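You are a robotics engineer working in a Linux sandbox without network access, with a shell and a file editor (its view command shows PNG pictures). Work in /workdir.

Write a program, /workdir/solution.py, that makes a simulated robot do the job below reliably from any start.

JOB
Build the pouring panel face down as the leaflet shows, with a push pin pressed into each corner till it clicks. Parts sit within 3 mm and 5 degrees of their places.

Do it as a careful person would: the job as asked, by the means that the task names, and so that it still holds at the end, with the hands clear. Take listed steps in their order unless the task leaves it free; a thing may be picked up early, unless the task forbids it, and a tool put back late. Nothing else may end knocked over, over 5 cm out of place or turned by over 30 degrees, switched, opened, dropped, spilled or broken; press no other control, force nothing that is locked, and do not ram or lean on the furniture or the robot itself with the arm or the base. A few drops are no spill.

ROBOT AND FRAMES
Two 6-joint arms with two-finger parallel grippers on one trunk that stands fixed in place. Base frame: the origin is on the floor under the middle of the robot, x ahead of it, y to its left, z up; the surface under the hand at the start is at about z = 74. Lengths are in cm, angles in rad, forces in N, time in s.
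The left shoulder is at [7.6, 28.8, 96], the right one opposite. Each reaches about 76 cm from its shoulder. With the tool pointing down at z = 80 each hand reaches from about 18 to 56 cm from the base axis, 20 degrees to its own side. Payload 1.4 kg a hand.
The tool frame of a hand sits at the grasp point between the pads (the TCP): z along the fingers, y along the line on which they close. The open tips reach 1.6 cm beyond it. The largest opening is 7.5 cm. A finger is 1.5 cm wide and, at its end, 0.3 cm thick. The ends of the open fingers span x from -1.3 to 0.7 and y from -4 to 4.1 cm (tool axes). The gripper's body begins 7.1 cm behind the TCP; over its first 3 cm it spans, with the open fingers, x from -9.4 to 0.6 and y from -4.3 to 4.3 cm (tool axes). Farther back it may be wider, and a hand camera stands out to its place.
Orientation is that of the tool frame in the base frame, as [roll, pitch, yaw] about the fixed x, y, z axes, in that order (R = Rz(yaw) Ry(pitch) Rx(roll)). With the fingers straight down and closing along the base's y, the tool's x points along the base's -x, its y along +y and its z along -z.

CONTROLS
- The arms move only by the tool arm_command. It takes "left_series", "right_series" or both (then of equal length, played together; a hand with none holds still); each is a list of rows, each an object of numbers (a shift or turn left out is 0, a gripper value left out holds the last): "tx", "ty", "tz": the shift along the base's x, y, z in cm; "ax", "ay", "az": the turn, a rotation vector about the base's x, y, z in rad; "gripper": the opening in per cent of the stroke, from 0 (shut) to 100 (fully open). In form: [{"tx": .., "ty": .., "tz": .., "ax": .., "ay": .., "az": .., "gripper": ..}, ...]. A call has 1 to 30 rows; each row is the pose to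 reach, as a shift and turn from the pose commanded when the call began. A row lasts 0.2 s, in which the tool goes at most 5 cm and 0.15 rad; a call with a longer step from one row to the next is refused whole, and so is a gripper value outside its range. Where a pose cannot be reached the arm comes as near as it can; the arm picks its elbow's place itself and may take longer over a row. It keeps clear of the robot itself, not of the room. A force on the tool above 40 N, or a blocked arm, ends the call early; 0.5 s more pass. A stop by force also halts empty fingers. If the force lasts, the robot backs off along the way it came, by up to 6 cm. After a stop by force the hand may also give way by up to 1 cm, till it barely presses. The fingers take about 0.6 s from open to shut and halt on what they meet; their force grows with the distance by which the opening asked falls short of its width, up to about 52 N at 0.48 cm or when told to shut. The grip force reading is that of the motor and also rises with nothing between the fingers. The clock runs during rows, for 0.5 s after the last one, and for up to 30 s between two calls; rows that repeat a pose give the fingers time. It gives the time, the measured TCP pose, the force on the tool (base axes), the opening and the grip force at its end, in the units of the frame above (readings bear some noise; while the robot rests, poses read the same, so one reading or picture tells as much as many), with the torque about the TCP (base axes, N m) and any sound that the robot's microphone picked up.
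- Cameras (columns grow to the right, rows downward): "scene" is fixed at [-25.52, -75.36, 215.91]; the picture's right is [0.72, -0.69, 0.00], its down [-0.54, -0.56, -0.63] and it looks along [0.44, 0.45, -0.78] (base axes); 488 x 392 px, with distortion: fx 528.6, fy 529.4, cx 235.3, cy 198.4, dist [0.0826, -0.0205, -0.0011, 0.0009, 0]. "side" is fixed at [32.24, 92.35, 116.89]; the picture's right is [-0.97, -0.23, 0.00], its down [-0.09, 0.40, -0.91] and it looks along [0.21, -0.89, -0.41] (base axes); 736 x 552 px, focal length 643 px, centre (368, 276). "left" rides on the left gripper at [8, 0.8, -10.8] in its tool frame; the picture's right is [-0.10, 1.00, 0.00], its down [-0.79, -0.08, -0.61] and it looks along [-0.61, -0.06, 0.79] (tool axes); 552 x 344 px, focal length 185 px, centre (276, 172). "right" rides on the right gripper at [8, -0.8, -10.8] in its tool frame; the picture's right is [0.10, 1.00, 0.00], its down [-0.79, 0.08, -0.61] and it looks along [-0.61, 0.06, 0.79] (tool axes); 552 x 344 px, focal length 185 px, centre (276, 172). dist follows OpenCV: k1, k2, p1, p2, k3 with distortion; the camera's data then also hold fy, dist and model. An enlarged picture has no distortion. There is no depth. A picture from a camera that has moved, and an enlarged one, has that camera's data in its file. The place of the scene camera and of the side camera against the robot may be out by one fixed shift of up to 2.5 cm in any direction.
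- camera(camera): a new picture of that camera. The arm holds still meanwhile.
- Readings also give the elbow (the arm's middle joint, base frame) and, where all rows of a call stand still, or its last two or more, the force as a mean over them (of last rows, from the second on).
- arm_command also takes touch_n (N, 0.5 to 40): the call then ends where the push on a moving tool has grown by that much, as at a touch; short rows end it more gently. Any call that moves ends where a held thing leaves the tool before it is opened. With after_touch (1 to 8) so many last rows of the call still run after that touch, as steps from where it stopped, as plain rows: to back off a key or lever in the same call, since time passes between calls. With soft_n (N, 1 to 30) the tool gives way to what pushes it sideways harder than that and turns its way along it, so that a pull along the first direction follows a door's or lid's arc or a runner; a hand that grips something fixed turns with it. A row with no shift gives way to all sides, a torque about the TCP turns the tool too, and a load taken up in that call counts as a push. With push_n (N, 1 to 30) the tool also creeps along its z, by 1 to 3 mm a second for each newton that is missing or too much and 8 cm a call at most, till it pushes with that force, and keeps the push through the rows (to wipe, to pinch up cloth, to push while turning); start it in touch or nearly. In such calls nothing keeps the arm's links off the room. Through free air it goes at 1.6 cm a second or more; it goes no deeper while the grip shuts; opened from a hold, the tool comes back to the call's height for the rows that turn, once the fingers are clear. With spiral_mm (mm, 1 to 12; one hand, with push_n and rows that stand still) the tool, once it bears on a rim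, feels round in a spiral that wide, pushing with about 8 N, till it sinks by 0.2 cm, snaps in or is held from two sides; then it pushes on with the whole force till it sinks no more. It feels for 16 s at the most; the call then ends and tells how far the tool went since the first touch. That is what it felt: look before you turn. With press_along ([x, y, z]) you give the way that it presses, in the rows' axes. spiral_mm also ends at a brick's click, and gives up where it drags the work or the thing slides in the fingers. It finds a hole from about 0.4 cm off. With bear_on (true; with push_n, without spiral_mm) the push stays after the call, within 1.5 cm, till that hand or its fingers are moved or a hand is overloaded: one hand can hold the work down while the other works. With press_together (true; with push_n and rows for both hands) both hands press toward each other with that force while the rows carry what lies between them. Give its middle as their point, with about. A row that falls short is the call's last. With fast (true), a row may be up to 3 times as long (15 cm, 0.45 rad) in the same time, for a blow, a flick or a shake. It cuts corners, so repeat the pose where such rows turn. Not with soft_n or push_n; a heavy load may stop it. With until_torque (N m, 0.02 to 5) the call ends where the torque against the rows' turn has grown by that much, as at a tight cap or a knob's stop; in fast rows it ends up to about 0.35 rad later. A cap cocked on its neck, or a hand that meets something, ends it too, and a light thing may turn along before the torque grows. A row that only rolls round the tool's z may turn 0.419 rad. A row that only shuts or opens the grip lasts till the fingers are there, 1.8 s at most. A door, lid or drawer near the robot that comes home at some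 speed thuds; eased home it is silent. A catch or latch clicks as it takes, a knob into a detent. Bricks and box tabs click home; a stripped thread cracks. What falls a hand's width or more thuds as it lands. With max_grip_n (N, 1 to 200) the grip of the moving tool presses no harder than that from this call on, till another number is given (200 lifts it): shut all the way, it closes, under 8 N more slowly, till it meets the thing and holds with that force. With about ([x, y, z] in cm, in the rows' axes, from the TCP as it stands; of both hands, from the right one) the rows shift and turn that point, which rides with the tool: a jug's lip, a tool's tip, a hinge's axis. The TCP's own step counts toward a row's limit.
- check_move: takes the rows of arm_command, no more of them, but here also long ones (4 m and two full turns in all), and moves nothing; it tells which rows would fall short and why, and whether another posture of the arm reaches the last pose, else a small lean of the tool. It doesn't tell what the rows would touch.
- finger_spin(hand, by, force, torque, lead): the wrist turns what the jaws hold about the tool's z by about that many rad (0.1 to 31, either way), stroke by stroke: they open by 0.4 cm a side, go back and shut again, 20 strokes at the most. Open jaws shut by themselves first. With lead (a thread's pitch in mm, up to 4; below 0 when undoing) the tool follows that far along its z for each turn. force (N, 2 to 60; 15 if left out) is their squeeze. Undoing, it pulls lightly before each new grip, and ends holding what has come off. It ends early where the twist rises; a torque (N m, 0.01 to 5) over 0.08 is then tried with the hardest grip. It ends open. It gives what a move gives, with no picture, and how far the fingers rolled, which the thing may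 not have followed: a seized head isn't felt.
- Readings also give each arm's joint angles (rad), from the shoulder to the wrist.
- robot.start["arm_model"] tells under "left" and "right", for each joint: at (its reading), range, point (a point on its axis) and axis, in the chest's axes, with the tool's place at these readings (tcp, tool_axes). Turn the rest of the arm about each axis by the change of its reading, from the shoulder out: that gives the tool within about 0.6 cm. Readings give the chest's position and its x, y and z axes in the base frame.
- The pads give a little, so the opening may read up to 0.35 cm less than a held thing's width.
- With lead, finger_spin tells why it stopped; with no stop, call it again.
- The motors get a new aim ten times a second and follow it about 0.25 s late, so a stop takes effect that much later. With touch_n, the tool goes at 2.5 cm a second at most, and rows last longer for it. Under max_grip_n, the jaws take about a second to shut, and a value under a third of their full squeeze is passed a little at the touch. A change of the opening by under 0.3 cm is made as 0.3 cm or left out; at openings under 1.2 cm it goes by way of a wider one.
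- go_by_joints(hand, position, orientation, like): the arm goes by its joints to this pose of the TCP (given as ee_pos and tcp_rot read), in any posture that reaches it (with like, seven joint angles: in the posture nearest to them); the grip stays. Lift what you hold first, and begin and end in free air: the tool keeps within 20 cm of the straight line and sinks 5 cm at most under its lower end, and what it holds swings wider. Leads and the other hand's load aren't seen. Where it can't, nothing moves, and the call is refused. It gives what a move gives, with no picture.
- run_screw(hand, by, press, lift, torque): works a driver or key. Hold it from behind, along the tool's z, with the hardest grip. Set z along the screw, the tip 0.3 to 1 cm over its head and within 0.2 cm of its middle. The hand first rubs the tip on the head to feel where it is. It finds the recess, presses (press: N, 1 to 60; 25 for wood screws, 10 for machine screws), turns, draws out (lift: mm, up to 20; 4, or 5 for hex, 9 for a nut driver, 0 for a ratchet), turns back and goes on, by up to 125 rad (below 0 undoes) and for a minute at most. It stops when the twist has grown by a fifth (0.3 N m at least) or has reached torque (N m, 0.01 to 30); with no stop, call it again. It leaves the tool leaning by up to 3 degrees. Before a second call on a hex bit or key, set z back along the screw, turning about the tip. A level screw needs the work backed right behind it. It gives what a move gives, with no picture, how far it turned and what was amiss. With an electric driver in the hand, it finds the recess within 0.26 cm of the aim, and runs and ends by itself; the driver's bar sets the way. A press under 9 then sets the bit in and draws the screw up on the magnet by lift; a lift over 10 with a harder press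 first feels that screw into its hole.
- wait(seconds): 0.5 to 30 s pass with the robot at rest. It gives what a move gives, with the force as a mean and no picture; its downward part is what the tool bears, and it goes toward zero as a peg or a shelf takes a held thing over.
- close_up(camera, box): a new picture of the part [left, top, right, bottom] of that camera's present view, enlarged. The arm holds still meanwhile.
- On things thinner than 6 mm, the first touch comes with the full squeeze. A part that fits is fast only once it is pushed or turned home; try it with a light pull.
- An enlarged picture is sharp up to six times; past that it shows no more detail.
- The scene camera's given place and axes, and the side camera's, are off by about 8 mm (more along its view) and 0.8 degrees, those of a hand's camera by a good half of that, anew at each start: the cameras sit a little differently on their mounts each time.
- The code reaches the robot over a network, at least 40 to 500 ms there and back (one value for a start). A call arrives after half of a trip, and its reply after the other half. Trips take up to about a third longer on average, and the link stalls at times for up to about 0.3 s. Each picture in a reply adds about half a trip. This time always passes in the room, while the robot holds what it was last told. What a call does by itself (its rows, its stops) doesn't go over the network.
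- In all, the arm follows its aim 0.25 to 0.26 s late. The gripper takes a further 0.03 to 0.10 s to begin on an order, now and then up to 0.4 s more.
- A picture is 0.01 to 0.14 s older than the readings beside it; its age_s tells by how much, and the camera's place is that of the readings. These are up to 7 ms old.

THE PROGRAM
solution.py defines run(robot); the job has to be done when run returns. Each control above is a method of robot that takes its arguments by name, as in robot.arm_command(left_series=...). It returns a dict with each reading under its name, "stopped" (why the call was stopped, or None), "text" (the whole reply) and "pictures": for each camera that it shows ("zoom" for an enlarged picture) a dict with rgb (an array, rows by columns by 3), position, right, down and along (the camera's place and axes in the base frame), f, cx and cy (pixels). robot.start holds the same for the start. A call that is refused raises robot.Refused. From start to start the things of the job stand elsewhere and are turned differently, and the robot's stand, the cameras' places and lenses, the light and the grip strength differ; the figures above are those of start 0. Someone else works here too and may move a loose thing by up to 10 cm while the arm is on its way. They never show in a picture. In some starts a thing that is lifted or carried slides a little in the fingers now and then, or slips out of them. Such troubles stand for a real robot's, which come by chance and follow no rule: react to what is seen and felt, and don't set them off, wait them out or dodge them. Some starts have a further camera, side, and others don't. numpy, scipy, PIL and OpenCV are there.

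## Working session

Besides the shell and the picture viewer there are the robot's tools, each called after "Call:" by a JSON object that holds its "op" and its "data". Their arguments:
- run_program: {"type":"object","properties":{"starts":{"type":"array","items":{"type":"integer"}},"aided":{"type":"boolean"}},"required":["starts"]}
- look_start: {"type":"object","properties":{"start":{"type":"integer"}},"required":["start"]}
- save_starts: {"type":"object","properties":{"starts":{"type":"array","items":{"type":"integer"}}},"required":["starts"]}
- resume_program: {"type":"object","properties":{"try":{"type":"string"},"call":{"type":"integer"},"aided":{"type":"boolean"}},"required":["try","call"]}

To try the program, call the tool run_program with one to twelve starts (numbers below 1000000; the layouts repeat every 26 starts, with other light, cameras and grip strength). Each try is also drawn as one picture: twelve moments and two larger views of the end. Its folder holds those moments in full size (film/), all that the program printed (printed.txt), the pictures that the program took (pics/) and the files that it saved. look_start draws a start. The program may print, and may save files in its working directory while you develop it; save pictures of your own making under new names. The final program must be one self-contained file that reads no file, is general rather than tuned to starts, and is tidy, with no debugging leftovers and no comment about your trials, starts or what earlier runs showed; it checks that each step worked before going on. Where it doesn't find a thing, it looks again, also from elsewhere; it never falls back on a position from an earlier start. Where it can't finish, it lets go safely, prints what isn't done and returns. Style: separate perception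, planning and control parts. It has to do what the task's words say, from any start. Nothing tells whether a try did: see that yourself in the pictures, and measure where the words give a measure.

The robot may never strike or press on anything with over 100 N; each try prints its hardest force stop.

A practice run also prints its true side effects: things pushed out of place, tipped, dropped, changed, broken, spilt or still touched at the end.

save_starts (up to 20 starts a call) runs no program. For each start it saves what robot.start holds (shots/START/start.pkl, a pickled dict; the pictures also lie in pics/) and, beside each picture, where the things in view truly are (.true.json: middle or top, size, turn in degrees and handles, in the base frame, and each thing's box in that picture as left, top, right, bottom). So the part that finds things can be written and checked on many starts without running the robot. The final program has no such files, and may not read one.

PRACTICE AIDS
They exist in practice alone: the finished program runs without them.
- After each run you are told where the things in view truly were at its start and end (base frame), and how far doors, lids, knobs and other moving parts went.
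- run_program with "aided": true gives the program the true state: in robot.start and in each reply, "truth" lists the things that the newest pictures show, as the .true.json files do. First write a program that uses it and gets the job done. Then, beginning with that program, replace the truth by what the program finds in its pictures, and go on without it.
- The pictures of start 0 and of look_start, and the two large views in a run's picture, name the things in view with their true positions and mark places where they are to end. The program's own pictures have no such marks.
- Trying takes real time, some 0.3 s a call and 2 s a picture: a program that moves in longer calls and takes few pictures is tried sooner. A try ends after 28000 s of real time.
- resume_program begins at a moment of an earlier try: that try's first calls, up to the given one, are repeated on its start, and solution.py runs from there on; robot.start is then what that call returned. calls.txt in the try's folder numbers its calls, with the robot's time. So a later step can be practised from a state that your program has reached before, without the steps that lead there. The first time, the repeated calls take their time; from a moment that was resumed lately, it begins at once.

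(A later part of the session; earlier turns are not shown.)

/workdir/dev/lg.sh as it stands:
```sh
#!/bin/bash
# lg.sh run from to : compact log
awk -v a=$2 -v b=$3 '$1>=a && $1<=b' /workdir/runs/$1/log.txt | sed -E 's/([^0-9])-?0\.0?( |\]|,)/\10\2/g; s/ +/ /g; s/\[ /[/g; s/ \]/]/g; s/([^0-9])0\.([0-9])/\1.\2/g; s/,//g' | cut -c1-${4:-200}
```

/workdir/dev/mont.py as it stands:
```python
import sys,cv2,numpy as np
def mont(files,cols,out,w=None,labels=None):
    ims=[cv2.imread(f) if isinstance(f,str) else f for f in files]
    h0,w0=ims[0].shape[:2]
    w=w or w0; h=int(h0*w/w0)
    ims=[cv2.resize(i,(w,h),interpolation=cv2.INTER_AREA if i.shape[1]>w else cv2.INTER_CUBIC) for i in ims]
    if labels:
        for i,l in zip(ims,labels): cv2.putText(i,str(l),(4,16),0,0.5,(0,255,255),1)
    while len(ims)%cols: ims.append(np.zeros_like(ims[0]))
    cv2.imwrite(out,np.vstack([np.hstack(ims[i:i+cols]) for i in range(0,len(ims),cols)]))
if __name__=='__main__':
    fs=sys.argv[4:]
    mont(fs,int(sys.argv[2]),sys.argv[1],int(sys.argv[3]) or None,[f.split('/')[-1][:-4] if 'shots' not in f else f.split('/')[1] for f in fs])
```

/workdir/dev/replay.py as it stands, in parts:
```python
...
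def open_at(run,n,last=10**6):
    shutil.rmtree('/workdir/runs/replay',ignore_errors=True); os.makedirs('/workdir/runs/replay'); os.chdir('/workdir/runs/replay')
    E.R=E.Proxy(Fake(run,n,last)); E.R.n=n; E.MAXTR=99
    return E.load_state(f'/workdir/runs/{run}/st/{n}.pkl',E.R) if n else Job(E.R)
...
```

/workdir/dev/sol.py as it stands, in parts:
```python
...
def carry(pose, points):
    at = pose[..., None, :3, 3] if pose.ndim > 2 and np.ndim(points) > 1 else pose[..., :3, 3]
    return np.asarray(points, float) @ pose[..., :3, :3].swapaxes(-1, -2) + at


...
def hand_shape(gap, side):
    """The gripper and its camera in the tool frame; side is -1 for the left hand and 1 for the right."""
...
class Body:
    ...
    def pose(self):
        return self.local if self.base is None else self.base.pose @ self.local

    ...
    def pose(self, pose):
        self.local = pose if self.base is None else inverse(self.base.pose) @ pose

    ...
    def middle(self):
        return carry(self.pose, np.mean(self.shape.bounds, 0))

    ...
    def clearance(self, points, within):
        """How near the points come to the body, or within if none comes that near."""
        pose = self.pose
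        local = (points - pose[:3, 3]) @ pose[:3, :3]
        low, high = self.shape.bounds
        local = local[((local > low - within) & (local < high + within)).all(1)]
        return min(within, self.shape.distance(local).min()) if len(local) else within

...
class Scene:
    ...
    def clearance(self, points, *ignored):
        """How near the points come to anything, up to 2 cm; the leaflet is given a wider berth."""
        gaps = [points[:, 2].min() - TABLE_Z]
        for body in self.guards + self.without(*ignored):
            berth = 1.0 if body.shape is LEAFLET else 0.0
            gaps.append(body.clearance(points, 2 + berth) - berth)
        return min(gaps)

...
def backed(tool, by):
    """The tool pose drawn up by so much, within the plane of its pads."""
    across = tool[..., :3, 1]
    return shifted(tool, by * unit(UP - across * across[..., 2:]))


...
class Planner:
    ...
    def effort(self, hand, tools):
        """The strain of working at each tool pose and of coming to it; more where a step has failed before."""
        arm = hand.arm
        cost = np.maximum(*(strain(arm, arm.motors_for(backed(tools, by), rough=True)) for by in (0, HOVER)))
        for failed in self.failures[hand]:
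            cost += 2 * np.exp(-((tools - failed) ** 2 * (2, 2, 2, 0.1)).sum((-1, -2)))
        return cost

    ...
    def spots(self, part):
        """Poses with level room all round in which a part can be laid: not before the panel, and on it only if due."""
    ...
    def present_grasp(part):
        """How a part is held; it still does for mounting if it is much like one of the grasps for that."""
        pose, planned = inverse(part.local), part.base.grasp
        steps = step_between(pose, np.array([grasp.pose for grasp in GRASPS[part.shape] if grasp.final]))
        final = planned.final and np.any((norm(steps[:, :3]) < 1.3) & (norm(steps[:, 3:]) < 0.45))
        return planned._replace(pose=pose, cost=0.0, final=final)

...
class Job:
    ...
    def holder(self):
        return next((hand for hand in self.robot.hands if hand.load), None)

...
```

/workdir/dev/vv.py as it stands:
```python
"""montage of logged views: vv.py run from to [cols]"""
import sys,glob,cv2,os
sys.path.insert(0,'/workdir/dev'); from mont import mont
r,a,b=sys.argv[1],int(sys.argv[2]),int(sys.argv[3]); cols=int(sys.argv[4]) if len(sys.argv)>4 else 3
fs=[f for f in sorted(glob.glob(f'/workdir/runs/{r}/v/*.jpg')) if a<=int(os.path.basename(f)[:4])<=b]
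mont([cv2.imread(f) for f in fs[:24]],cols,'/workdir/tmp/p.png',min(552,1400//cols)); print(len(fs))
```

```bash
cd /workdir; cat src/i_skills.py
```

```text
# Heights above its seat: at which a part meets its dowel, below which it is on it, and at which it comes to rest.
Heights = collections.namedtuple('Heights', 'entry on rest')
HEIGHTS = {LONG_BAR: Heights(DOWEL_HEIGHT, 1.2, 0.0), SHORT_BAR: Heights(DOWEL_HEIGHT - BAR_HEIGHT / 2, 0.8, 0.0),
           BLOCK: Heights(BLOCK_PLATE, 0.38, 0.0), PIN: Heights(NEEDLE, 1.06, 0.85)}
PANEL_DOUBT = spread(0.3, 0.012, 0.15, 0.004)


def mating_points(shape):
    """The points of a part that have to meet the dowels."""
    if shape is PIN:
        return np.array([[0, 0, -NEEDLE]])
    return np.array([middle for middle, *_ in shape.rings[1::2]])


class Worker:
    """The things that a hand can do with a part; each raises Trouble where it doesn't come off."""

    def __init__(self, robot):
        self.robot, self.scene = robot, robot.scene

    def hover(self, hand, tool, gap=None):
        self.robot.use(hand)
        self.robot.go(hand, hand.arm.motors_for(backed(tool, HOVER)), gap)

    def lose(self, part):
        self.scene.forget(part)
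        raise Trouble(f'a {part.shape.name} is not where it was')

    def check_panel(self, fit, *ignored):
        if fit.support(*(thing for thing in self.scene.assembly() if thing not in ignored))[0] < 0.42:
            self.scene.panel_lost = True
            raise Trouble('the panel is not where it was')

    def measure_panel(self, hand, doubt, slack):
        scene = self.scene
        view = hand.look(scene.panel.corners())
        fit = align([view], scene.things, {scene.panel: doubt}, slack, scene.assembly())
        DEBUG('view', view, scene.assembly(), scene.things, f'panel {fit.support()[0]:.2f}')
        DEBUG('log', f'  panel {fit.support()[0]:.2f} at {scene.panel.pose[:3, 3]} {np.degrees(yaw_of(scene.panel.pose)):.1f}')
        self.check_panel(fit)

    def confirm(self, hand, part, turns=(0,)):
        """Measures a lying part anew, trying it also turned by these angles."""
        groups = [[Body(part.shape, swung(part.pose, part.middle, (turn + more) * DEG))
                   for more in ((-16, -8, 0, 8, 16) if part.shape is PIN and len(turns) > 1 else (0,))] for turn in turns]
        view = hand.look(part.corners(), margin=1.5)
        body, score = best_match(view, self.scene.without(part), groups, 1.2)
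        DEBUG('log', f'  confirm {score:.2f} moved {step_between(part.pose, body.pose).round(2)}')
        if score < LIKELY - 0.1:
            self.lose(part)
        part.pose = body.pose

    def fit_load(self, hand, views, free, guesses=()):
        """Fits the held part as it was gripped, as otherwise guessed, and as if it had slid; keeps the best fit."""
        part, pads = hand.load, hand.pose @ make_pose(at=UP)
        fitted = [part] + self.scene.assembly() * bool(free)
        firm = (0.12, 0.12, 0.1), (0.006, 0.001, 0.015)
        if part.shape is PIN:
            firm = ((0.15, 0.15, 0.15), (0.1, 0.05, 0.1)) if guesses else ((0.08, 0.08, 0.08), (0.04, 0.03, 0.04))
        slid = (0.6, 0.15, 0.6), (0.04, 0.25, 0.04)
        before, results = {thing: thing.pose for thing in free}, []
        for local, doubt in [(local, firm) for local in (hand.gripped, *guesses)] + [(hand.gripped, slid)]:
            part.local = local
            for thing, pose in before.items():
                thing.pose = pose
            fit = align(views, self.scene.things, free | {part: spread_in(pads, *doubt, part.pose)},
                        2.0 if doubt is slid else 0.8, fitted)
            deeper = (part.middle - carry(hand.pose @ local, np.mean(part.shape.bounds, 0))) @ views[0].camera.pose[:3, 2]
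            score = fit.support(part)[0] - (0.1 + 0.15 * abs(deeper) * (part.shape is PIN)) * (doubt is slid)
            results.append((score, doubt, fit, [thing.pose for thing in fit.things]))
        _, doubt, fit, poses = max(results, key=lambda result: result[0])
        for thing, pose in zip(fit.things, poses):
            thing.pose = pose
        DEBUG('view', views[0], fitted, self.scene.things, f'load {fit.support(part)[0]:.2f} {fit.support()[0]:.2f}')
        DEBUG('log', f'  load {"/".join(f"{r[2].support(part)[0]:.2f}" for r in results)} all {fit.support()[0]:.2f} gap {hand.gap} slip {step_between(hand.gripped, part.local).round(2)} ' + ''.join(f'panel {step_between(p, t.pose)[:3].round(2)}' for t, p in before.items()))
        if free:
            self.check_panel(fit)
        if fit.support(part)[0] < 0.35:
            part.local = hand.gripped
            hand.plan_to_lay_down()
            raise Trouble(f'the {part.shape.name} is not to be seen in the fingers')
        if guesses or doubt is slid:
            hand.gripped = part.local

    def check_load(self, hand, guesses=()):
        self.fit_load(hand, [hand.look(hand.load.corners(), margin=2.0)], {}, guesses)

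    def close_on(self, move, take):
        """Goes down to a pose from just above it, and grips there."""
        hand, name = move.hand, move.part.shape.name
        hand.slide(backed(take, 2.2))
        hand.settle(backed(take, 2.2), within=0.25, depth=0.4)
        if hand.creep(take) > 0.6:
            raise Trouble(f'the fingers do not get down to the {name}')
        hand.settle(take, within=0.15, tries=5, depth=0.12)
        hand.grip(0)
        DEBUG('log', f'  grip {hand.gap} of {move.grasp.width:.1f} miss {hand.miss(take, hand.TIPS)[0].round(2)} z {take[:3, 2].round(2)} y {take[:3, 1].round(2)}')
        if not -0.7 < hand.gap - move.grasp.width < 0.5:
            hand.grip(move.grasp.opening)
            raise Trouble(f'the fingers have not got the {name}')

    def draw_panel(self, move):
        """Takes hold of a bar on the panel, and by it slides the panel to a new pose."""
        hand, panel = move.hand, self.scene.panel
        grip = inverse(panel.pose) @ move.take
        self.hover(hand, move.take, move.grasp.opening)
        self.measure_panel(hand, PANEL_DOUBT, 1.5)
        self.close_on(move, panel.pose @ grip)
        before = hand.pose
        hand.creep(move.put @ grip)
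        hand.settle(move.put @ grip, within=0.5, tries=8, depth=1.0)
        hand.relax()
        moved = hand.pose @ inverse(before) @ panel.pose
        panel.pose = flat_pose(*moved[:2, 3], PANEL_Z, yaw_of(moved))
        hand.grip(move.grasp.opening)
        hand.withdraw()
        self.measure_panel(hand, spread(0.7, 0.04, 0.15, 0.004), 2.5)

    def pick(self, move):
        hand, part = move.hand, move.part
        grasp = inverse(part.pose) @ move.take
        self.hover(hand, move.take, move.grasp.opening)
        self.confirm(hand, part, {PIN: (0, 180), BLOCK: (0, 90, 180, 270)}.get(part.shape, (0,)))
        change = step_between(move.take, part.pose @ grasp)
        if norm(change[:3]) > 1.0 or norm(change[3:]) > 0.15:
            return
        hand.slide(backed(part.pose @ grasp, 2.6))
        self.confirm(hand, part)
        take = part.pose @ grasp
        self.close_on(move, take)
        squared = Body(part.shape, take @ inverse(move.grasp.pose))
        below = (part.middle - squared.middle) * UP
        across = (hand.miss(take, UP) - below) @ take[:3, 1] * take[:3, 1]
        as_lain = inverse(hand.pose) @ shifted(rolled(part.pose, squared.pose[:3, 1]), across)
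        part.pose = shifted(squared.pose, below + across)
        hand.hold(part, move.grasp)
        hand.withdraw()
        self.check_load(hand, [as_lain if part.shape is PIN else part.local])

    def rake(self, stroke):
        """Draws a part along with the free end of the bar in the hand; the part has to be found anew afterwards."""
        hand, bar = stroke.move.hand, stroke.move.part
        self.hover(hand, raised(stroke.start, 1.0) @ inverse(bar.local))
        self.check_load(hand)
        tool = stroke.start @ inverse(bar.local)
        ends = carry(bar.local, mating_points(bar.shape))
        end = ends[[norm(ends).argmax()]]
        hand.slide(raised(tool, 2.5))
        hand.creep(tool, end)
        DEBUG('stage', hand, stroke, 'touch')
        hand.creep(shifted(tool, stroke.shift), end)
        DEBUG('stage', hand, stroke, 'drawn')
        hand.slide(shifted(tool, stroke.shift - unit(stroke.shift) + 0.5 * UP))
        hand.withdraw()
        stroke.part.pose = shifted(stroke.part.pose, stroke.shift - RUN_UP * unit(stroke.shift))
        self.scene.forget(stroke.part)

    def lay_down(self, move):
        hand, part = move.hand, move.part
        self.hover(hand, move.put @ inverse(part.local))
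        with contextlib.suppress(Trouble):
            self.check_load(hand)
        tool = move.put @ inverse(part.local)
        hand.slide(backed(tool, 1.0))
        hand.creep(tool)
        hand.relax()
        hand.release(move.grasp.opening)
        hand.withdraw()
        part.pose = move.put
        if move.grasp.tilt is not None:
            self.scene.forget(part)

    def seat_views(self, hand, part, seat, wide=True):
        """A close picture of a part and its nearer dowel and, for a bar or if wide, one of the whole panel."""
        panel, marks = self.scene.panel, mating_points(part.shape)
        mark = marks[norm(carry(part.pose, marks) - hand.camera().pose[:3, 3]).argmin()]
        small = part.shape in (PIN, BLOCK)
        near = carry(part.pose, mark), carry(panel.pose @ seat, mark), part.corners() if small else hand.pose[:3, 3]
        view = hand.look(np.vstack(near), margin=2.0)
        return [view, hand.look(panel.corners(), view.camera)] if wide or not small else [view]

    def offset(self, part, seat):
        """How far a part's mating points and its middle are from their places."""
        points = np.vstack([mating_points(part.shape), np.mean(part.shape.bounds, 0)])
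        return carry(inverse(self.scene.panel.pose) @ part.pose, points) - carry(seat, points)

    def mount(self, move):
        """Lines a part up over its dowels by eye and lowers it; a block is first let down inside its corner."""
        hand, part, seat, panel = move.hand, move.part, move.seat, self.scene.panel
        entry, on, rest = HEIGHTS[part.shape]
        ready = entry + (0.4 if part.shape is BLOCK else 0.7)

        def at(height, aside=0.0):
            return panel.pose @ shifted(seat, height * UP + aside) @ inverse(part.local), carry(part.local, marks)

        def sight(wide=False):
            self.fit_load(hand, self.seat_views(hand, part, seat, wide), {panel: PANEL_DOUBT})

        def goes_on(aside):
            for _ in range(3):
                if self.offset(part, seat)[:-1, 2].min() > entry + 0.03:
                    return False
                hand.creep(*at(rest - 0.2, aside))
                DEBUG('log', f'  down {self.offset(part, seat)[:-1].round(2).tolist()}')
                sight()
                off = self.offset(part, seat)[:-1]
                DEBUG('log', f'  seen {off.round(2).tolist()}')
                if norm(off[:, :2]).max() > 0.25 or off[:, 2].max() < on:
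                    return norm(off[:, :2]).max() <= 0.25
            return False

        def line_up(height, aside):
            hand.slide(at(height, aside)[0])
            hand.settle(*at(height, aside), within=0.2, tries=3, depth=0.25)
            sight()

        marks, drift = mating_points(part.shape), np.zeros(3)
        self.hover(hand, at(0)[0])
        sight(wide=True)
        if part.shape is BLOCK:
            inward = -0.3 * np.sign(seat[:3, 3]) * (1, 1, 0)
            line_up(BLOCK_HEIGHT, inward)
            hand.creep(*at(ready, inward))
        for attempt in range(5):
            aside = 0.1 * rot_z(2.4 * attempt)[0] * (attempt > 1) - drift
            line_up(ready, aside)
            turn, way = hand.arm.steepest(*at(entry))
            lead = (0.3 * UP + 0.3 * way) @ panel.pose[:3, :3] * (part.shape is not BLOCK)
            hand.creep(*at(entry + 0.3, aside - lead))
            hand.settle(*at(entry + 0.3, aside - lead), way=way)
            DEBUG('log', f'  entry {(self.offset(part, seat)[:-1] + lead).round(2).tolist()} joint {np.abs(turn).argmax()} way {way.round(2)} aside {aside.round(2)}')
            hand.plunge(turn, *at(entry - 0.3))
            DEBUG('log', f'  plunged {self.offset(part, seat)[:-1].round(2).tolist()}')
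            if goes_on(aside):
                break
            off = self.offset(part, seat)[:-1]
            drift = np.clip(drift + 0.5 * off.mean(0) * (1, 1, 0), -0.2, 0.2)
            hand.withdraw(max(ready - off[:, 2].min(), 0.4))
        else:
            hand.plan_to_lay_down()
            raise Trouble(f'the {part.shape.name} does not go on its dowel')
        hand.relax()
        hand.release(move.grasp.opening)
        hand.withdraw()
        self.inspect(hand, part, seat, rest)

    def inspect(self, hand, part, seat, height):
        """Checks that a part sits at about that height above its seat, and measures it; else finds how it lies."""
        panel, things = self.scene.panel, self.scene.things
        part.ride_on(panel)
        part.local = raised(seat, height)
        views = self.seat_views(hand, part, seat)
        tip = part.pose @ make_pose(at=-NEEDLE * UP)
        seated = spread_in(tip, (0.04, 0.04, 0.3), (0.08, 0.08, 0.01), part.pose) if part.shape is PIN else lying(0.1, 0.01)
        for doubt, slack in ((seated, 0.8), (spread(0.3, 0.1, 0.6), 2.0)):
            part.local = raised(seat, height)
            fit = align(views, things, {panel: PANEL_DOUBT, part: doubt}, slack, self.scene.assembly())
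            off = self.offset(part, seat)[:-1]
            DEBUG('view', views[0], self.scene.assembly(), things, f'inspect {fit.support(part)[0]:.2f} {fit.support()[0]:.2f}')
            DEBUG('log', f'  inspect {fit.support(part)[0]:.2f} all {fit.support()[0]:.2f} off {off.round(2).tolist()} tilt {part.local[:2, 2].round(2)}')
            if fit.support(part)[0] > 0.5:
                break
        else:
            part.local = raised(seat, height)
            self.check_panel(fit, part)
            self.lose(part)
        aside, above = (0.5, NEEDLE + 0.3) if part.shape is PIN else (0.25, 0.3)
        if norm(off[:, :2]).max() > aside or off[:, 2].max() > above:
            part.ride_on(None)
            raise Trouble(f'a {part.shape.name} does not sit right')
        part.local = raised(seat, height)
        return off[:, 2].max()

    def press(self, pin, hand, tool):
        """Takes a standing pin by its head from above and pushes it home; between pushes it is left to right itself."""
        panel, rest = self.scene.panel, HEIGHTS[PIN].rest
        seat = raised(pin.local, -rest)
        grasp = inverse(pin.pose) @ tool
        DEBUG('log', f'  {hand.name} q {hand.arm.motors_for(tool).round(2)} lean {np.degrees(angle_between(tool[:3, 2], -UP)):.0f}')
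        self.hover(hand, tool, 4.0)
        self.inspect(hand, pin, seat, rest)
        home = panel.pose @ seat @ grasp
        hand.slide(raised(home, rest + 2.8))
        hand.settle(raised(home, rest + 2.8), within=0.2, depth=0.4)
        if hand.creep(raised(home, rest)) > 0.6:
            raise Trouble('the fingers do not get down to the pin')
        for attempt in range(5):
            aside = 0.15 * rot_z(2.1 * attempt)[0] * (attempt > 1)
            hand.settle(shifted(home, aside + UP * (0.6 if attempt else rest)), np.array([PRESS_POINT]))
            hand.grip(0)
            DEBUG('log', f'  grip {hand.gap} {hand.miss(home, PRESS_POINT).round(2)}')
            if abs(hand.gap - PIN_WIDTH) > 0.4:
                hand.grip(4.0)
                raise Trouble('the fingers have not got the pin to press it')
            snapped = hand.push_down(shifted(home, aside), PRESS_POINT, PRESS_FORCE if attempt else 8.0)
            hand.grip(4.0)
            if snapped:
                break
        hand.withdraw()
        if self.inspect(hand, pin, seat, 0.0 if snapped else rest) > 0.2 and not snapped:
            raise Trouble('a pin does not click')
        pin.local = seat
```

```bash
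cd /workdir; cat src/h_survey.py; cat dev/exp_drop.py; cat dev/replay.py; dev/lg.sh 042_start77 100 135 200
```

```text
class Robot:
    """Both hands at one scene; while one works, the other waits at the side."""

    def __init__(self, robot, scene):
        self.scene = scene
        self.hands = [Hand(robot, name) for name in ('right', 'left')]
        self.lookouts = {hand: Lookouts(hand) for hand in self.hands}
        self.out = list(self.hands)

    def park(self, keep=None):
        for hand in [hand for hand in self.out if hand is not keep]:
            side = hand.arm.side
            self.go(hand, hand.arm.solve(tool_pose((24, -52 * side, 100), -0.9 * side)))
            self.out.remove(hand)

    def use(self, hand):
        self.park(keep=hand)
        self.out = [hand]

    def go(self, hand, q, gap=None):
        path = route(self.scene, hand, q, gap)
        if path is None:
            raise Trouble(f'the {hand.name} hand has no clear way')
        hand.travel(path, gap=gap)

    def visit(self, hand, merit):
        """Takes the hand to its best lookout."""
        self.use(hand)
        index, path = self.lookouts[hand].best(self.scene, merit)
        hand.travel(path)
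        return index

    def recover(self):
        """Notes a part that has left the fingers, and takes the hands clear."""
        for hand in self.out:
            part = hand.load
            if part and hand.gap < hand.grasp.width - 1:
                hand.release(FULL_GAP)
                self.scene.forget(part)
            if self.scene.clearance(carry(hand.pose, outline(hand)), hand.load) < 1.0:
                hand.withdraw()
            if hand.stopped:
                hand.resync()


class Survey:
    """Finds the panel, calibrates both arms on it, and finds the other things."""

    SIGHTINGS = 10
    LOOKS = 24
    OVERVIEWS = ((48, 9), (40, -3), (48, 21), (57, 3), (38, 14))

    def __init__(self, robot):
        self.robot, self.scene = robot, robot.scene
        self.beginnings = 0

    def overview(self, hand, middle):
        """A high view of the table around a place, which also gives the camera's colour cast."""
        lookouts = self.robot.lookouts[hand]
        x, y = grid(np.linspace(-15, 15, 7), np.linspace(-24, 24, 7))
        high = hand.arm.tool(lookouts.q)[:, 2, 3] > 94
        self.robot.visit(hand, high * lookouts.sight(np.c_[x + middle[0], y + middle[1], 0 * x + PANEL_Z]).sum(1))
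        view = hand.look()
        colour = Chart(view, TABLE_Z).table_colour()
        hand.gain = view.gain = np.float32(view.gain * TABLE_GREY / colour)
        return view

    def find_panel(self, hand, middle):
        chart = Chart(self.overview(hand, middle), PANEL_Z)
        leads = [lead for lead in chart.by_colour(PANEL, [], 0.4) if lead.place[0] > STAND.bounds[1][0] + PANEL_HALF[0]]
        for lead in leads[:2]:
            panel = Body(PANEL, flat_pose(*lead.place, lead.yaw))
            if self.sight(hand, Calibration(hand.arm, panel, anchored=False), [panel]):
                return panel
        raise Trouble('the panel is not to be seen')

    def find_panel_again(self, hand):
        """Looks for the panel, with the parts on it, around the place where it was."""
        scene, panel = self.scene, self.scene.panel
        before = panel.pose
        for aside in ((0, 0, 0), (-6, 8, 0), (-6, -8, 0), (8, 0, 0)):
            chart = Chart(self.overview(hand, before[:3, 3] + aside), PANEL_Z + 0.5)
            for _, _, place, yaw in chart.by_colour(PANEL, hand.in_view(chart.view.camera), 0.4)[:2]:
                panel.pose = flat_pose(*place[:2], PANEL_Z, yaw_of(before) + wrap(2 * (yaw - yaw_of(before))) / 2)
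                view = hand.look(panel.corners(), margin=3.0)
                fit = align([view], scene.things, {panel: spread(1.2, 0.08, 0.2, 0.004)}, 3.5, scene.assembly())
                DEBUG('view', view, scene.assembly(), scene.things, f'refind {fit.support()[0]:.2f}')
                if fit.support()[0] > 0.52 and fit.support()[1] > 60:
                    scene.panel_lost = False
                    return
            panel.pose = before
        raise Trouble('the panel is not to be found')

    def sight(self, hand, calibration, things):
        """Measures where the camera is against the panel, and learns from it."""
        panel, doubt = calibration.panel, calibration.doubt(hand.q) + spread(0.15, 0.005)
        slack = float(np.clip(2 * np.sqrt(np.trace(doubt[:3, :3]) + 400 * np.trace(doubt[3:, 3:])), 0.8, 5))
        view = hand.look(panel.corners(), margin=slack)
        fit = align([view], things, {view.camera: doubt}, slack, [panel])
        share, count = fit.support()
        DEBUG('sight', view, [panel], things, share, count, slack)
        if share > 0.4 and count > 60:
            calibration.add(hand.q, hand.play, view.camera.pose, fit.doubt(view.camera))
        return share > 0.4 and count > 60

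    def calibrate(self, hand, anchored):
        panel = self.scene.panel
        calibration = Calibration(hand.arm, panel, anchored)
        lookouts = self.robot.lookouts[hand]
        marks = carry(panel.pose, np.c_[np.vstack([DOWELS, (DOWELS + np.roll(DOWELS, 1, 0)) / 2]), np.ones(8)])
        fresh = (lookouts.sight(marks) > 0.15).sum(1) >= 7
        misses = 0
        while misses < 5:
            misses += not self.sight(hand, calibration, self.scene.things)
            if len(calibration.sightings) == self.SIGHTINGS:
                return
            news = np.linalg.slogdet(np.eye(6) + calibration.doubt(lookouts.q) @ np.linalg.inv(spread(0.1, 0.004)))[1]
            fresh &= np.abs(lookouts.q - hand.q).max(1) > 0.25
            self.robot.visit(hand, news * fresh)
        raise Trouble(f'the {hand.name} camera does not make out the panel')

    def find_leaflet(self):
        x, y = grid((22, 30), np.linspace(-28, 28, 9))
        foot = self.scene.panel.pose[:3, 3] + np.c_[x, y, 0 * x]
        merits = {hand: self.robot.lookouts[hand].sight(foot).sum(1) for hand in self.robot.hands}
        for hand in np.repeat(self.robot.hands[::-1], 3):
            self.robot.visit(hand, merits[hand])
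            leaflet = find_leaflet(hand.look(), self.scene)
            if leaflet:
                return leaflet
            merits[hand] *= np.abs(self.robot.lookouts[hand].q - hand.q).max(1) > 0.5
        return None

    def search(self, shapes, near=None):
        """Looks around, first near a place if one is given, till the scene holds all things of these shapes."""
        scene, robot = self.scene, self.robot
        x, y = grid(np.arange(20, 84, 4.0), np.arange(-56, 57, 4.0) + scene.panel.pose[1, 3])
        cells = np.c_[x, y, np.full(len(x), TABLE_Z + 1)]

        def around(place, reach):
            return np.exp(-0.5 * (norm(cells[:, :2] - place[:2]) / reach) ** 2)

        need = around(scene.panel.middle + (3, 0, 0), 45) * (level_of(scene.without(*(hand.load for hand in robot.hands)), cells) < TABLE_Z + 7) * (x > scene.panel.middle[0] - 23)
        need *= 1 if near is None else 0.02 + around(near, 8)
        sights = {hand: robot.lookouts[hand].sight(cells) for hand in robot.hands}
        for turn in range(self.LOOKS):
            if not any(scene.missing(shape) for shape in shapes if shape in PARTS or turn < 10):
                return
            merits = {hand: sights[hand] @ need * (1 if hand in robot.out else 0.6) for hand in robot.hands}
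            hand = max(merits, key=lambda hand: merits[hand].max())
            index = robot.visit(hand, merits[hand])
            total = need.sum()
            need *= 1 - 0.9 * sights[hand][index]
            sights[hand][np.abs(robot.lookouts[hand].q - hand.q).max(1) < 0.25] = 0
            for place in scan(hand, scene):
                need += 0.03 * total * around(place, 2.5)
            DEBUG('log', f'look {turn} {hand.name} {hand.pose[:3, 3].round()} ' + ' '.join(str(len(scene.parts(s))) for s in [*PARTS, RACK]))

    def begin(self):
        """Till things are found, the hands keep above them all, and before the place where the leaflet may be."""
        scene, (first, second) = self.scene, self.robot.hands
        ceiling = Body(block_of('unknown things', 10, 100, -80, 90, 70, TABLE_Z + 5.5))
        scene.things, scene.guards = [], [Body(STAND), ceiling]
        first.arm.errors = second.arm.errors = ERROR_MEAN
        self.beginnings += 1
        panel = scene.panel = self.find_panel(first, self.OVERVIEWS[(self.beginnings - 1) % len(self.OVERVIEWS)])
        wall = Body(block_of('unknown leaflet', 16, 60, -30, 30, -2, 30), make_pose(at=panel.pose[:3, 3]))
        scene.guards.append(wall)
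        mat = scene.mat = Body(MAT_SHAPE, raised(panel.pose, TABLE_Z - PANEL_Z))
        scene.things += [panel, mat]
        mat.ride_on(panel)
        self.calibrate(first, anchored=False)
        self.overview(second, panel.middle)
        self.calibrate(second, anchored=True)
        mat.ride_on(None)
        leaflet = self.find_leaflet()
        if leaflet:
            scene.things.append(leaflet)
            scene.guards.remove(wall)
        self.search([*PARTS, RACK])
        scene.guards.remove(ceiling)
        scene.extent = np.vstack([thing.corners()[:, :2] for thing in scene.things])
"""the job, with parts let go on purpose over the panel"""
import exp_job as E
from xp import *
E.MAXTR=16
mount=Worker.mount; DONE=set(); RNG=[]
def dropping(s,move):
    hand,part,sc=move.hand,move.part,s.scene
    if not RNG: RNG.append(np.random.default_rng(int(E.R.start['pictures'][hand.name]['rgb'].sum())))
    rng=RNG[0]; key=len(sc.assembly())
    if key in DONE or rng.random()>{PIN:0.3,BLOCK:0.6}.get(part.shape,0.6): DONE.add(key); return mount(s,move)
    DONE.add(key)
    for _ in range(200):
        at=sc.panel.pose[:3,3]+np.r_[rng.uniform(-7,10),rng.uniform(-15,15),rng.uniform(6,9)]
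        P=make_pose(rot_of(rng.normal(0,(.2,.2,.6)))@(move.put if rng.random()<.5 else part.pose)[:3,:3],at)@make_pose(at=-np.mean(part.shape.bounds,0))
        tool=P@inverse(part.local); q=hand.arm.motors_for(tool)
        if np.isfinite(strain(hand.arm,q)) and sc.clearance(carry(tool,outline(hand,7.5)),part)>1.5 and route(sc,hand,q): break
    else: return mount(s,move)
    s.robot.go(hand,q); E.log(f'DROP {part.shape.name} at {(part.middle-sc.panel.pose[:3,3]).round(1)}')
    hand.release(min(move.grasp.opening+1,7.5)); sc.forget(part); hand.withdraw()
    IMS.clear(); side(E.R,part.middle*(1,1,0)+(0,0,75),17,'scene',f'{E.R.n} drop'); os.makedirs('v',exist_ok=True); cv2.imwrite(f'v/{E.R.n:04d}_d.jpg',IMS.pop())
import os
Worker.mount=dropping
run=E.run
"""replay.py run checkpoint last_call : re-runs the job offline on recorded replies (output in runs/replay)"""
import sys,os,shutil; sys.path.insert(0,'/workdir/dev')
import exp_job as E
from xp import *
def replies(run):
    R={}; f=open(f'/workdir/runs/{run}/replies.pkl','rb')
    while True:
        try: n,k,o=pickle.load(f); R[n]=(k,o)
        except EOFError: return R
@functools.lru_cache(None)
def files(run):
    import glob
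    F=sorted((f for f in glob.glob(f'/workdir/runs/{run}/pics/*.png') if not os.path.basename(f).startswith('000')),key=lambda f:int(os.path.basename(f).split('_')[0]))
    L=[n for n,(k,o) in replies(run).items() if o['pictures']]; return dict(zip(L[::-1],F[::-1]))
def rgb(run,n,name): return cv2.imread(files(run)[n])[...,::-1].copy()
class Fake:
    Refused=OSError
    def __init__(s,run,n,last):
        s.run,s.n,s.last,s.R=run,n,last,replies(run); p=f'/workdir/runs/{run}/start.pkl'; s.start=pickle.load(open(p,'rb')) if os.path.exists(p) else None
    def __getattr__(s,k):
        def f(**a):
            s.n+=1
            if s.n>s.last or s.n not in s.R or s.R[s.n][0]!=k: print('replay ends at',s.n,k); raise KeyboardInterrupt
            o=s.R[s.n][1]; return {**o,'pictures':{n:{**p,'rgb':rgb(s.run,s.n,n)} for n,p in o['pictures'].items()}}
        return f
def open_at(run,n,last=10**6):
    shutil.rmtree('/workdir/runs/replay',ignore_errors=True); os.makedirs('/workdir/runs/replay'); os.chdir('/workdir/runs/replay')
    E.R=E.Proxy(Fake(run,n,last)); E.R.n=n; E.MAXTR=99
    return E.load_state(f'/workdir/runs/{run}/st/{n}.pkl',E.R) if n else Job(E.R)
if __name__=='__main__':
    n=int(sys.argv[2]); job=open_at(sys.argv[1],n,int(sys.argv[3]))
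    try:
        job.build()
    except KeyboardInterrupt: pass
    print(open('log.txt').read())
 106 grip 2.32 of 2.4 miss [-.06 -.08 -.11] z [.55 -.17 -.82] y [.3 .95 0]
 108 load .80/.80/.81 all .80 gap 2.32 slip [-.03 .06 -.03 0 0 -.01] 
 108 mount long bar left cost .2 from [46. 39. 80.] to [54. 12. 75.] relay False q [.1 1.19 .85 1.08 .92 -1.49]
 109 DROP long bar at [-2.7 12.8 7.4]
 115 edges [(.67 [44.0 23.0] 46) (.46 [86.0 25.0] -22) (.43 [90.0 27.0] -6) (.39 [29.0 32.0] -82)]
 116 look 0 left [32. 26. 100.] 2 2 4 4 1
 116 pick long bar left cost .1 from [43. 23. 76.] to [46. 13. 77.] relay True q [.72 .93 1.8 -.11 2.51 -.65]
 118 confirm .97 moved [-.13 -.06 .03 0 .01 -.01]
 120 confirm .95 moved [-.06 0 .08 .02 .02 0]
 129 grip 2.32 of 2.4 miss [.04 -.03 .04] z [.06 .09 -.99] y [-.72 .69 .02]
 131 load .88/.88/.92 all .88 gap 2.32 slip [.03 .05 -.07 0 0 .01] 
 131 TROUBLE there is no way for a long bar
 131 TROUBLE there is no way for a long bar
 131 TROUBLE there is no way for a long bar
 131 TROUBLE there is no way for a long bar
 131 TROUBLE there is no way for a long bar
 131 TROUBLE there is no way for a long bar
 131 TROUBLE there is no way for a long bar
 131 TROUBLE there is no way for a long bar
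 131 TROUBLE there is no place for the long bar
```

```bash
cd /workdir; export OMP_NUM_THREADS=1 OPENBLAS_NUM_THREADS=1; cat > tmp/t77.py <<'E'
import sys; sys.path.insert(0,'/workdir/dev')
import replay
from xp import *
job=replay.open_at('042_start77',131)
sc,pl=job.scene,job.planner
h=job.holder(); p=h.load
print(h.name,h.grasp)
print(p.pose.round(2))
print('spots',len(pl.spots(p)))
print(pl.present_grasp(p))
print([ (t.shape.name,t.middle.round(1)) for t in sc.things])
E
python3 tmp/t77.py; python3 dev/vv.py 042_start77 105 131 4
```

```text
left Grasp(pose=array([[-1.  ,  0.  ,  0.09, -0.04],
       [-0.  , -1.  , -0.  ,  0.  ],
       [ 0.09, -0.  ,  1.  , -0.68],
       [ 0.  ,  0.  ,  0.  ,  1.  ]]), width=np.float64(2.4000000000000004), opening=np.float64(3.5000000000000004), cost=0.0, final=False, exact=True, tilt=array([[ 1.  ,  0.  ,  0.  ,  0.  ],
       [ 0.  , -0.47,  0.88, -0.88],
       [ 0.  , -0.88, -0.47,  2.2 ],
       [ 0.  ,  0.  ,  0.  ,  1.  ]]))
[[ 0.7   0.72 -0.03 42.62]
 [ 0.72 -0.7   0.03 22.74]
 [ 0.   -0.04 -1.   81.38]
 [ 0.    0.    0.    1.  ]]
spots 1030
Grasp(pose=array([[-1.  , -0.01,  0.09, -0.  ],
       [ 0.01, -1.  ,  0.  ,  0.04],
       [ 0.09,  0.  ,  1.  , -0.65],
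       [ 0.  ,  0.  ,  0.  ,  1.  ]]), width=np.float64(2.4000000000000004), opening=np.float64(3.5000000000000004), cost=0.0, final=False, exact=True, tilt=array([[ 1.  ,  0.  ,  0.  ,  0.  ],
       [ 0.  , -0.47,  0.88, -0.88],
       [ 0.  , -0.88, -0.47,  2.2 ],
       [ 0.  ,  0.  ,  0.  ,  1.  ]]))
[('panel', array([45.5, 12.5, 75.8])), ('mat', array([45.5, 12.5, 74.2])), ('leaflet', array([82. , 16.3, 87.2])), ('push pin', array([63.4, 13.7, 75.2])), ('corner block', array([43.2, -9.6, 75. ])), ('push pin', array([ 55.1, -38.8,  75.2])), ('push pin', array([65.3,  4.1, 75.2])), ('short bar', array([29.3, -3. , 74.8])), ('corner block', array([68.1, 45.1, 75.1])), ('corner block', array([ 50.3, -19.5,  75. ])), ('rack', array([ 60. , -18.5,  74.8])), ('corner block', array([63. , 27.9, 75. ])), ('push pin', array([ 62.9, -26.9,  75.2])), ('long bar', array([28.9, 28.8, 74.9])), ('short bar', array([ 34.8, -30.2,  74.9])), ('long bar', array([42.6, 22.8, 80.4]))]
9
```

```bash
cd /workdir; export OMP_NUM_THREADS=1 OPENBLAS_NUM_THREADS=1; cat >> tmp/t77.py <<'E'
spots=pl.spots(p); g=pl.present_grasp(p)
poses=spots@g.tilt
c=pl.effort(h,poses@g.pose); print(np.isfinite(c).sum(), np.sort(c)[:10])
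for k in np.argsort(c)[:10]:
    tool=poses[k]@g.pose
    skin=hand_shape(g.opening,h.arm.side).skin; tips=skin[:,2]>-1.25
    print(poses[k][:3,3].round(1),tool[:3,2].round(2),tool[:3,1].round(2),[round(sc.clearance(carry(backed(tool,up),skin[~tips]),p),2) for up in (0,1.5,3.5)],[round(sc.clearance(carry(backed(tool,up+.55),skin[tips]),p),2) for up in (0,1.5,3.5)])
E
python3 tmp/t77.py | tail -12
```

```text
[('panel', array([45.5, 12.5, 75.8])), ('mat', array([45.5, 12.5, 74.2])), ('leaflet', array([82. , 16.3, 87.2])), ('push pin', array([63.4, 13.7, 75.2])), ('corner block', array([43.2, -9.6, 75. ])), ('push pin', array([ 55.1, -38.8,  75.2])), ('push pin', array([65.3,  4.1, 75.2])), ('short bar', array([29.3, -3. , 74.8])), ('corner block', array([68.1, 45.1, 75.1])), ('corner block', array([ 50.3, -19.5,  75. ])), ('rack', array([ 60. , -18.5,  74.8])), ('corner block', array([63. , 27.9, 75. ])), ('push pin', array([ 62.9, -26.9,  75.2])), ('long bar', array([28.9, 28.8, 74.9])), ('short bar', array([ 34.8, -30.2,  74.9])), ('long bar', array([42.6, 22.8, 80.4]))]
144 [0. 0. 0. 0. 0. 0. 0. 0. 0. 0.]
[55.9 43.9 76.2] [ 0.87  0.17 -0.47] [0.45 0.14 0.88] [np.float64(0.93), np.float64(1.64), 2.0] [np.float64(0.21), np.float64(0.92), np.float64(1.87)]
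[48.5 41.5 76.2] [ 0.42  0.77 -0.47] [0.18 0.44 0.88] [np.float64(0.93), np.float64(1.64), 2.0] [np.float64(0.21), np.float64(0.92), np.float64(1.87)]
[56.8 40.1 76.2] [ 0.66  0.58 -0.47] [0.32 0.35 0.88] [np.float64(0.93), np.float64(0.9), np.float64(0.94)] [np.float64(0.21), np.float64(0.92), np.float64(1.87)]
[56.3 40.3 76.2] [ 0.45  0.76 -0.47] [0.19 0.43 0.88] [np.float64(-0.13), np.float64(0.52), np.float64(1.41)] [np.float64(0.21), np.float64(0.92), np.float64(1.87)]
[51.9 42.2 76.2] [ 0.41  0.78 -0.47] [0.17 0.44 0.88] [np.float64(0.93), np.float64(1.64), np.float64(1.95)] [np.float64(0.21), np.float64(0.92), np.float64(1.87)]
[55.5 37.4 76.2] [ 0.38  0.79 -0.47] [0.16 0.45 0.88] [np.float64(-0.19), np.float64(0.47), np.float64(0.72)] [np.float64(0.21), np.float64(0.92), np.float64(1.87)]
[57.7 44.2 76.2] [ 0.73  0.5  -0.47] [0.36 0.31 0.88] [np.float64(0.93), np.float64(1.64), 2.0] [np.float64(0.21), np.float64(0.92), np.float64(1.87)]
[50.5 36.5 76.2] [ 0.26  0.84 -0.47] [0.09 0.47 0.88] [np.float64(-0.01), np.float64(0.07), np.float64(0.21)] [np.float64(0.21), np.float64(0.92), np.float64(1.87)]
[49.8 40.1 76.2] [ 0.16  0.87 -0.47] [0.03 0.47 0.88] [np.float64(0.93), np.float64(1.64), np.float64(1.7)] [np.float64(0.21), np.float64(0.92), np.float64(1.87)]
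[51.  42.1 76.2] [ 0.38  0.79 -0.47] [0.16 0.45 0.88] [np.float64(0.93), np.float64(1.64), np.float64(1.95)] [np.float64(0.21), np.float64(0.92), np.float64(1.87)]
```

```bash
cd /workdir; dev/lg.sh 042_start70 630 1130 170 | grep -v "entry\|plunged\|down " | cut -c1-170 | head -150
```

```text
 635 grip 5.49 of 5.6 miss [.04 .01 .01] z [.09 -.02 -1.] y [.21 .98 0]
 637 load .93/.93/.96 all .93 gap 5.49 slip [-.03 .04 .01 0 0 .01] 
 637 mount corner block right cost 1.7 from [48. -16. 79.] to [35. 3. 75.] relay False q [.89 .89 1.31 .89 1.51 -.74]
 638 DROP corner block at [-5.4 -8.3 6.7]
 645 look 0 right [32. 3. 100.] 2 2 4 4 1
 645 pick corner block right cost 1.7 from [37. -22. 75.] to [35. 3. 75.] relay False q [.78 .88 1.33 .88 1.63 .72]
 647 confirm 1.16 moved [.12 .09 -.14 .01 0 0]
 649 confirm 1.17 moved [-.02 0 -.03 0 0 0]
 659 grip 5.49 of 5.6 miss [-.01 -.07 -.12] z [-.02 .09 -1.] y [-.98 -.22 0]
 661 load .87/.87/.89 all .87 gap 5.49 slip [0 .05 .08 0 0 .01] 
 661 mount corner block right cost 1.7 from [37. -22. 80.] to [35. 3. 75.] relay False q [.79 .88 1.33 .88 1.64 .72]
 664 load .72/.88 all .82 gap 5.49 slip [-.05 -.02 .02 .01 -.04 0] panel [.06 .15 -.03]
 667 load .84/.85 all .81 gap 5.49 slip [.01 .01 -.02 -.01 0 0] panel [-.01 .02 -.06]
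 676 load .91/.74 all .84 gap 5.49 slip [0 .02 0 0 0 0] panel [.05 -.14 -.07]
 702 load .52/.91 all .86 gap 5.49 slip [-.37 0 0 0 -.24 -.01] panel [.08 .02 .04]
 729 load .45/.64 all .80 gap 5.51 slip [-.13 .01 -.17 -.01 -.18 -.03] panel [0 -.12 -.15]
 754 load .63/.71 all .87 gap 5.51 slip [.15 -.13 -.22 0 0 -.01] panel [-.13 .05 -.08]
 778 load .56/.73 all .90 gap 5.49 slip [-.21 -.06 .08 .04 -.04 .04] panel [.04 -.1 -.02]
 798 load .75/.78 all .67 gap 5.49 slip [.04 .01 -.02 0 0 -.01] panel [-.07 -.23 -.29]
 798 seen [[.07 .41 .9]]
 799 TROUBLE the corner block does not go on its dowel
 800 lay corner block right cost 4.3 from [37. 4. 81.] to [43. 12. 75.] relay True q [.64 1.2 .91 .92 1.17 1.77]
 802 load .93/.97 all .93 gap 5.49 slip [-.01 .01 .02 0 0 0] 
 810 pick corner block left cost 1.7 from [43. 12. 76.] to [35. 2. 75.] relay False q [.72 .78 1.53 .77 1.61 .72]
 813 confirm 1.17 moved [.27 .13 .02 0 0 0]
 815 confirm 1.16 moved [0 .04 0 0 0 0]
 826 grip 5.49 of 5.6 miss [.04 0 -.1] z [.04 -.08 -1.] y [.91 .41 0]
 828 load .88/.88/.88 all .88 gap 5.49 slip [0 -.02 -.02 0 0 0] 
 828 mount corner block left cost 1.7 from [43. 12. 81.] to [35. 2. 75.] relay False q [.72 .78 1.54 .76 1.61 .72]
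 831 load .95/.94 all .81 gap 5.49 slip [0 -0 -0 0 -0 -0] panel [-.1 .15 .06]
 834 load .96/.96 all .80 gap 5.49 slip [.01 0 -.01 0 0 0] panel [.04 -.02 -.12]
 843 load .97/.98 all .83 gap 5.49 slip [.01 0 -.01 0 0 0] panel [-.03 -.09 -.1]
 864 load .50/.95 all .83 gap 5.49 slip [-.21 -.02 .06 .01 -.14 -.01] panel [.1 -.11 .01]
 887 load .93/.93 all .85 gap 5.49 slip [0 -0 0 0 -0 -0] panel [.03 .07 .06]
 898 load .94/.94 all .85 gap 5.49 slip [0 -0 0 0 -0 -0] panel [0 .01 .01]
 914 load .94/.95 all .85 gap 5.49 slip [0 -0 0 0 -0 -0] panel [0 -.06 .05]
 922 TROUBLE the corner block does not go on its dowel
 923 lay corner block left cost 4.2 from [35. 2. 82.] to [43. 12. 75.] relay True q [.36 .89 1.39 .91 1.52 .93]
 925 load .94/.95 all .94 gap 5.49 slip [0 .01 .01 0 0 0] 
 933 pick corner block left cost 1.7 from [43. 12. 76.] to [35. 2. 75.] relay False q [.81 .74 1.59 .74 1.49 -.75]
 935 confirm 1.10 moved [-.12 .07 .07 0 0 0]
 937 confirm 1.12 moved [-.04 -.01 -.05 0 0 0]
 953 grip 5.51 of 5.6 miss [-.31 .14 -.27] z [.05 -.07 -1.] y [.83 .56 0]
 955 load .56/.56/.82 all .82 gap 5.51 slip [.11 -.01 -.06 -.01 .04 .01] 
 955 lay corner block left cost 4.2 from [42. 12. 81.] to [43. 12. 75.] relay True q [.49 .78 1.58 .7 1.5 -.48]
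 957 load .86/.86 all .86 gap 5.51 slip [0 -0 0 0 -0 0] 
 965 pick corner block left cost 1.7 from [43. 12. 76.] to [35. 2. 75.] relay False q [.81 .74 1.59 .74 1.49 -.75]
 967 confirm 1.11 moved [.04 .02 .03 0 0 0]
 969 confirm 1.12 moved [-.02 .02 -.04 0 0 0]
 979 grip 5.51 of 5.6 miss [0 -.06 -.13] z [.05 -.07 -1.] y [.83 .56 0]
 981 load .80/.80/.80 all .80 gap 5.51 slip [-.02 -.02 -.05 0 0 -.01] 
 981 mount corner block left cost 1.7 from [43. 12. 81.] to [35. 2. 75.] relay False q [.82 .75 1.59 .74 1.5 -.76]
 984 load .91/.91 all .79 gap 5.51 slip [0 -.01 .01 0 0 0] panel [-.09 .14 .1]
 987 load .90/.91 all .86 gap 5.51 slip [.01 0 -.01 0 0 0] panel [0 -.08 -.22]
 993 load .91/.92 all .79 gap 5.51 slip [.01 -.01 -.01 0 0 0] panel [-.03 .02 .04]
1007 load .89/.89 all .77 gap 5.51 slip [0 -.01 0 0 0 0] panel [-.02 .03 -.11]
1007 seen [[-.03 .05 .47]]
1009 load .90/.91 all .81 gap 5.51 slip [.01 -.01 -.01 0 0 0] panel [.01 .01 -.03]
1009 seen [[-.02 .06 .44]]
1011 load .93/.93 all .88 gap 5.51 slip [0 -.01 0 0 0 0] panel [.02 .01 -.03]
1011 seen [[-.03 .04 .38]]
1016 inspect .56 all .65 off [[-.08 -.09 0]] tilt [0 0]
1016 TROUBLE there is no way for a corner block
1025 look 0 left [38. 1. 100.] 2 2 4 4 1
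1025 pick corner block left cost 2.5 from [40. 5. 76.] to [35. 22. 75.] relay False q [.2 .95 1.41 1.23 1.47 .18]
1027 confirm 1.14 moved [-.08 -.06 -.13 -.01 .01 0]
1029 confirm 1.12 moved [-.02 -.02 -.02 0 .01 0]
1044 grip 0 of 5.6 miss [.17 -.31 .18] z [.05 0 -1.] y [-.11 .99 0]
1045 TROUBLE the fingers have not got the corner block
1046 pick corner block left cost 3.3 from [40. 5. 76.] to [35. 22. 75.] relay False q [.28 .35 2.26 .29 1.64 .28]
1048 confirm .31 moved [.48 .65 -.15 -.14 .02 1.55]
1048 TROUBLE a corner block is not where it was
1055 look 0 left [41. 6. 103.] 2 2 3 4 1
1062 look 1 left [45. 23. 96.] 2 2 5 4 1
1062 pick corner block left cost 1.8 from [41. 5. 76.] to [35. 22. 75.] relay False q [.3 .37 2.22 .48 1.31 -1.26]
1064 confirm 1.14 moved [-.09 .01 .01 0 0 0]
1066 confirm 1.14 moved [.02 .01 -.01 0 0 0]
1076 grip 5.49 of 5.6 miss [0 -.05 -.11] z [-.08 -.24 -.97] y [.94 -.34 0]
1078 load .94/.94/.94 all .94 gap 5.49 slip [.05 -.02 .01 0 0 0] 
1078 mount corner block left cost 1.8 from [40. 6. 81.] to [35. 22. 75.] relay False q [.3 .37 2.22 .48 1.31 -1.25]
1079 DROP corner block at [-1.7 -14.2 7.4]
1082 pick corner block left cost 5.3 from [29. 4. 75.] to [43. 12. 75.] relay True q [.64 .77 1.61 .84 2.17 1.68]
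1084 confirm .93 moved [-.07 .03 .05 0 0 0]
1086 confirm .96 moved [.02 0 -.05 0 0 0]
1097 grip 5.49 of 5.6 miss [-.08 -.01 -.04] z [-.14 -.03 -.99] y [.61 -.79 -.06]
1099 load .72/.72/.79 all .72 gap 5.49 slip [-.25 .07 .01 -.05 0 -.01] 
1099 lay corner block left cost 4.3 from [28. 4. 80.] to [43. 12. 75.] relay True q [.64 .73 1.69 .75 2.17 1.65]
1102 load .75/.79 all .75 gap 5.49 slip [-.01 .02 .01 -.01 0 0] 
1110 pick corner block left cost 1.8 from [43. 12. 76.] to [35. 22. 75.] relay False q [.4 .42 2.15 .54 1.48 -1.17]
1113 confirm 1.12 moved [-.15 .18 .03 0 0 0]
1115 confirm 1.14 moved [0 .01 -.02 0 0 0]
1125 grip 5.49 of 5.6 miss [.04 .03 -.05] z [-.04 -.07 -1.] y [.86 -.52 0]
1127 load .93/.93/.92 all .93 gap 5.49 slip [0 -.02 0 0 0 0] 
1127 mount corner block left cost 1.8 from [43. 13. 81.] to [35. 22. 75.] relay False q [.4 .42 2.16 .53 1.48 -1.17]
1130 load .91/.92 all .75 gap 5.49 slip [0 -.01 0 0 0 0] panel [-.01 -.69 .09]
```

```bash
cd /workdir; python3 dev/vv.py 042_start70 660 1070 6; ls runs/042_start70/v | awk '$1>"0660" && $1<"1070"' | tr '\n' ' '; cat dev/vv.py; cat tmp/cam.py
```

```text
74
0661_193.jpg 0664_194.jpg 0667_195.jpg 0676_196.jpg 0702_197.jpg 0729_198.jpg 0754_199.jpg 0778_200.jpg 0798_201.jpg 0802_202.jpg 0813_203.jpg 0815_204.jpg 0828_205.jpg 0831_206.jpg 0834_207.jpg 0843_208.jpg 0864_209.jpg 0887_210.jpg 0898_211.jpg 0914_212.jpg 0925_213.jpg 0935_214.jpg 0937_215.jpg 0955_216.jpg 0957_217.jpg 0967_218.jpg 0969_219.jpg 0981_220.jpg 0984_221.jpg 0987_222.jpg 0993_223.jpg 1007_224.jpg 1009_225.jpg 1011_226.jpg 1016_227.jpg 1019_228.jpg 1019_229.jpg 1020_230.jpg 1020_231.jpg 1021_232.jpg 1021_233.jpg 1022_234.jpg 1022_235.jpg 1023_236.jpg 1023_237.jpg 1024_238.jpg 1024_239.jpg 1025_240.jpg 1025_241.jpg 1027_242.jpg 1029_243.jpg 1048_244.jpg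 1051_245.jpg 1051_246.jpg 1052_247.jpg 1052_248.jpg 1053_249.jpg 1053_250.jpg 1054_251.jpg 1054_252.jpg 1055_253.jpg 1055_254.jpg 1058_255.jpg 1058_256.jpg 1059_257.jpg 1059_258.jpg 1060_259.jpg 1060_260.jpg 1061_261.jpg 1061_262.jpg 1062_263.jpg 1062_264.jpg 1064_265.jpg 1066_266.jpg """montage of logged views: vv.py run from to [cols]"""
import sys,glob,cv2,os
sys.path.insert(0,'/workdir/dev'); from mont import mont
r,a,b=sys.argv[1],int(sys.argv[2]),int(sys.argv[3]); cols=int(sys.argv[4]) if len(sys.argv)>4 else 3
fs=[f for f in sorted(glob.glob(f'/workdir/runs/{r}/v/*.jpg')) if a<=int(os.path.basename(f)[:4])<=b]
mont([cv2.imread(f) for f in fs[:24]],cols,'/workdir/tmp/p.png',min(552,1400//cols)); print(len(fs))
"""cam.py run from to [max]: montage of the plain camera pictures"""
import sys; sys.path.insert(0,'/workdir/dev')
import replay; from xp import *
run,a,b=sys.argv[1],int(sys.argv[2]),int(sys.argv[3])
R=replay.replies(run); ims=[]
for n,(k,o) in R.items():
    if a<=n<=b and k=='camera':
        im=cv2.imread(replay.files(run)[n]); im=cv2.resize(im,(460,287)); cv2.putText(im,str(n),(3,14),0,0.5,(0,255,255),1); ims.append(im)
ims=ims[:int(sys.argv[4]) if len(sys.argv)>4 else 9]
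while len(ims)%3: ims.append(0*ims[0])
cv2.imwrite('/workdir/tmp/p.png',np.vstack([np.hstack(ims[i:i+3]) for i in range(0,len(ims),3)]))
```

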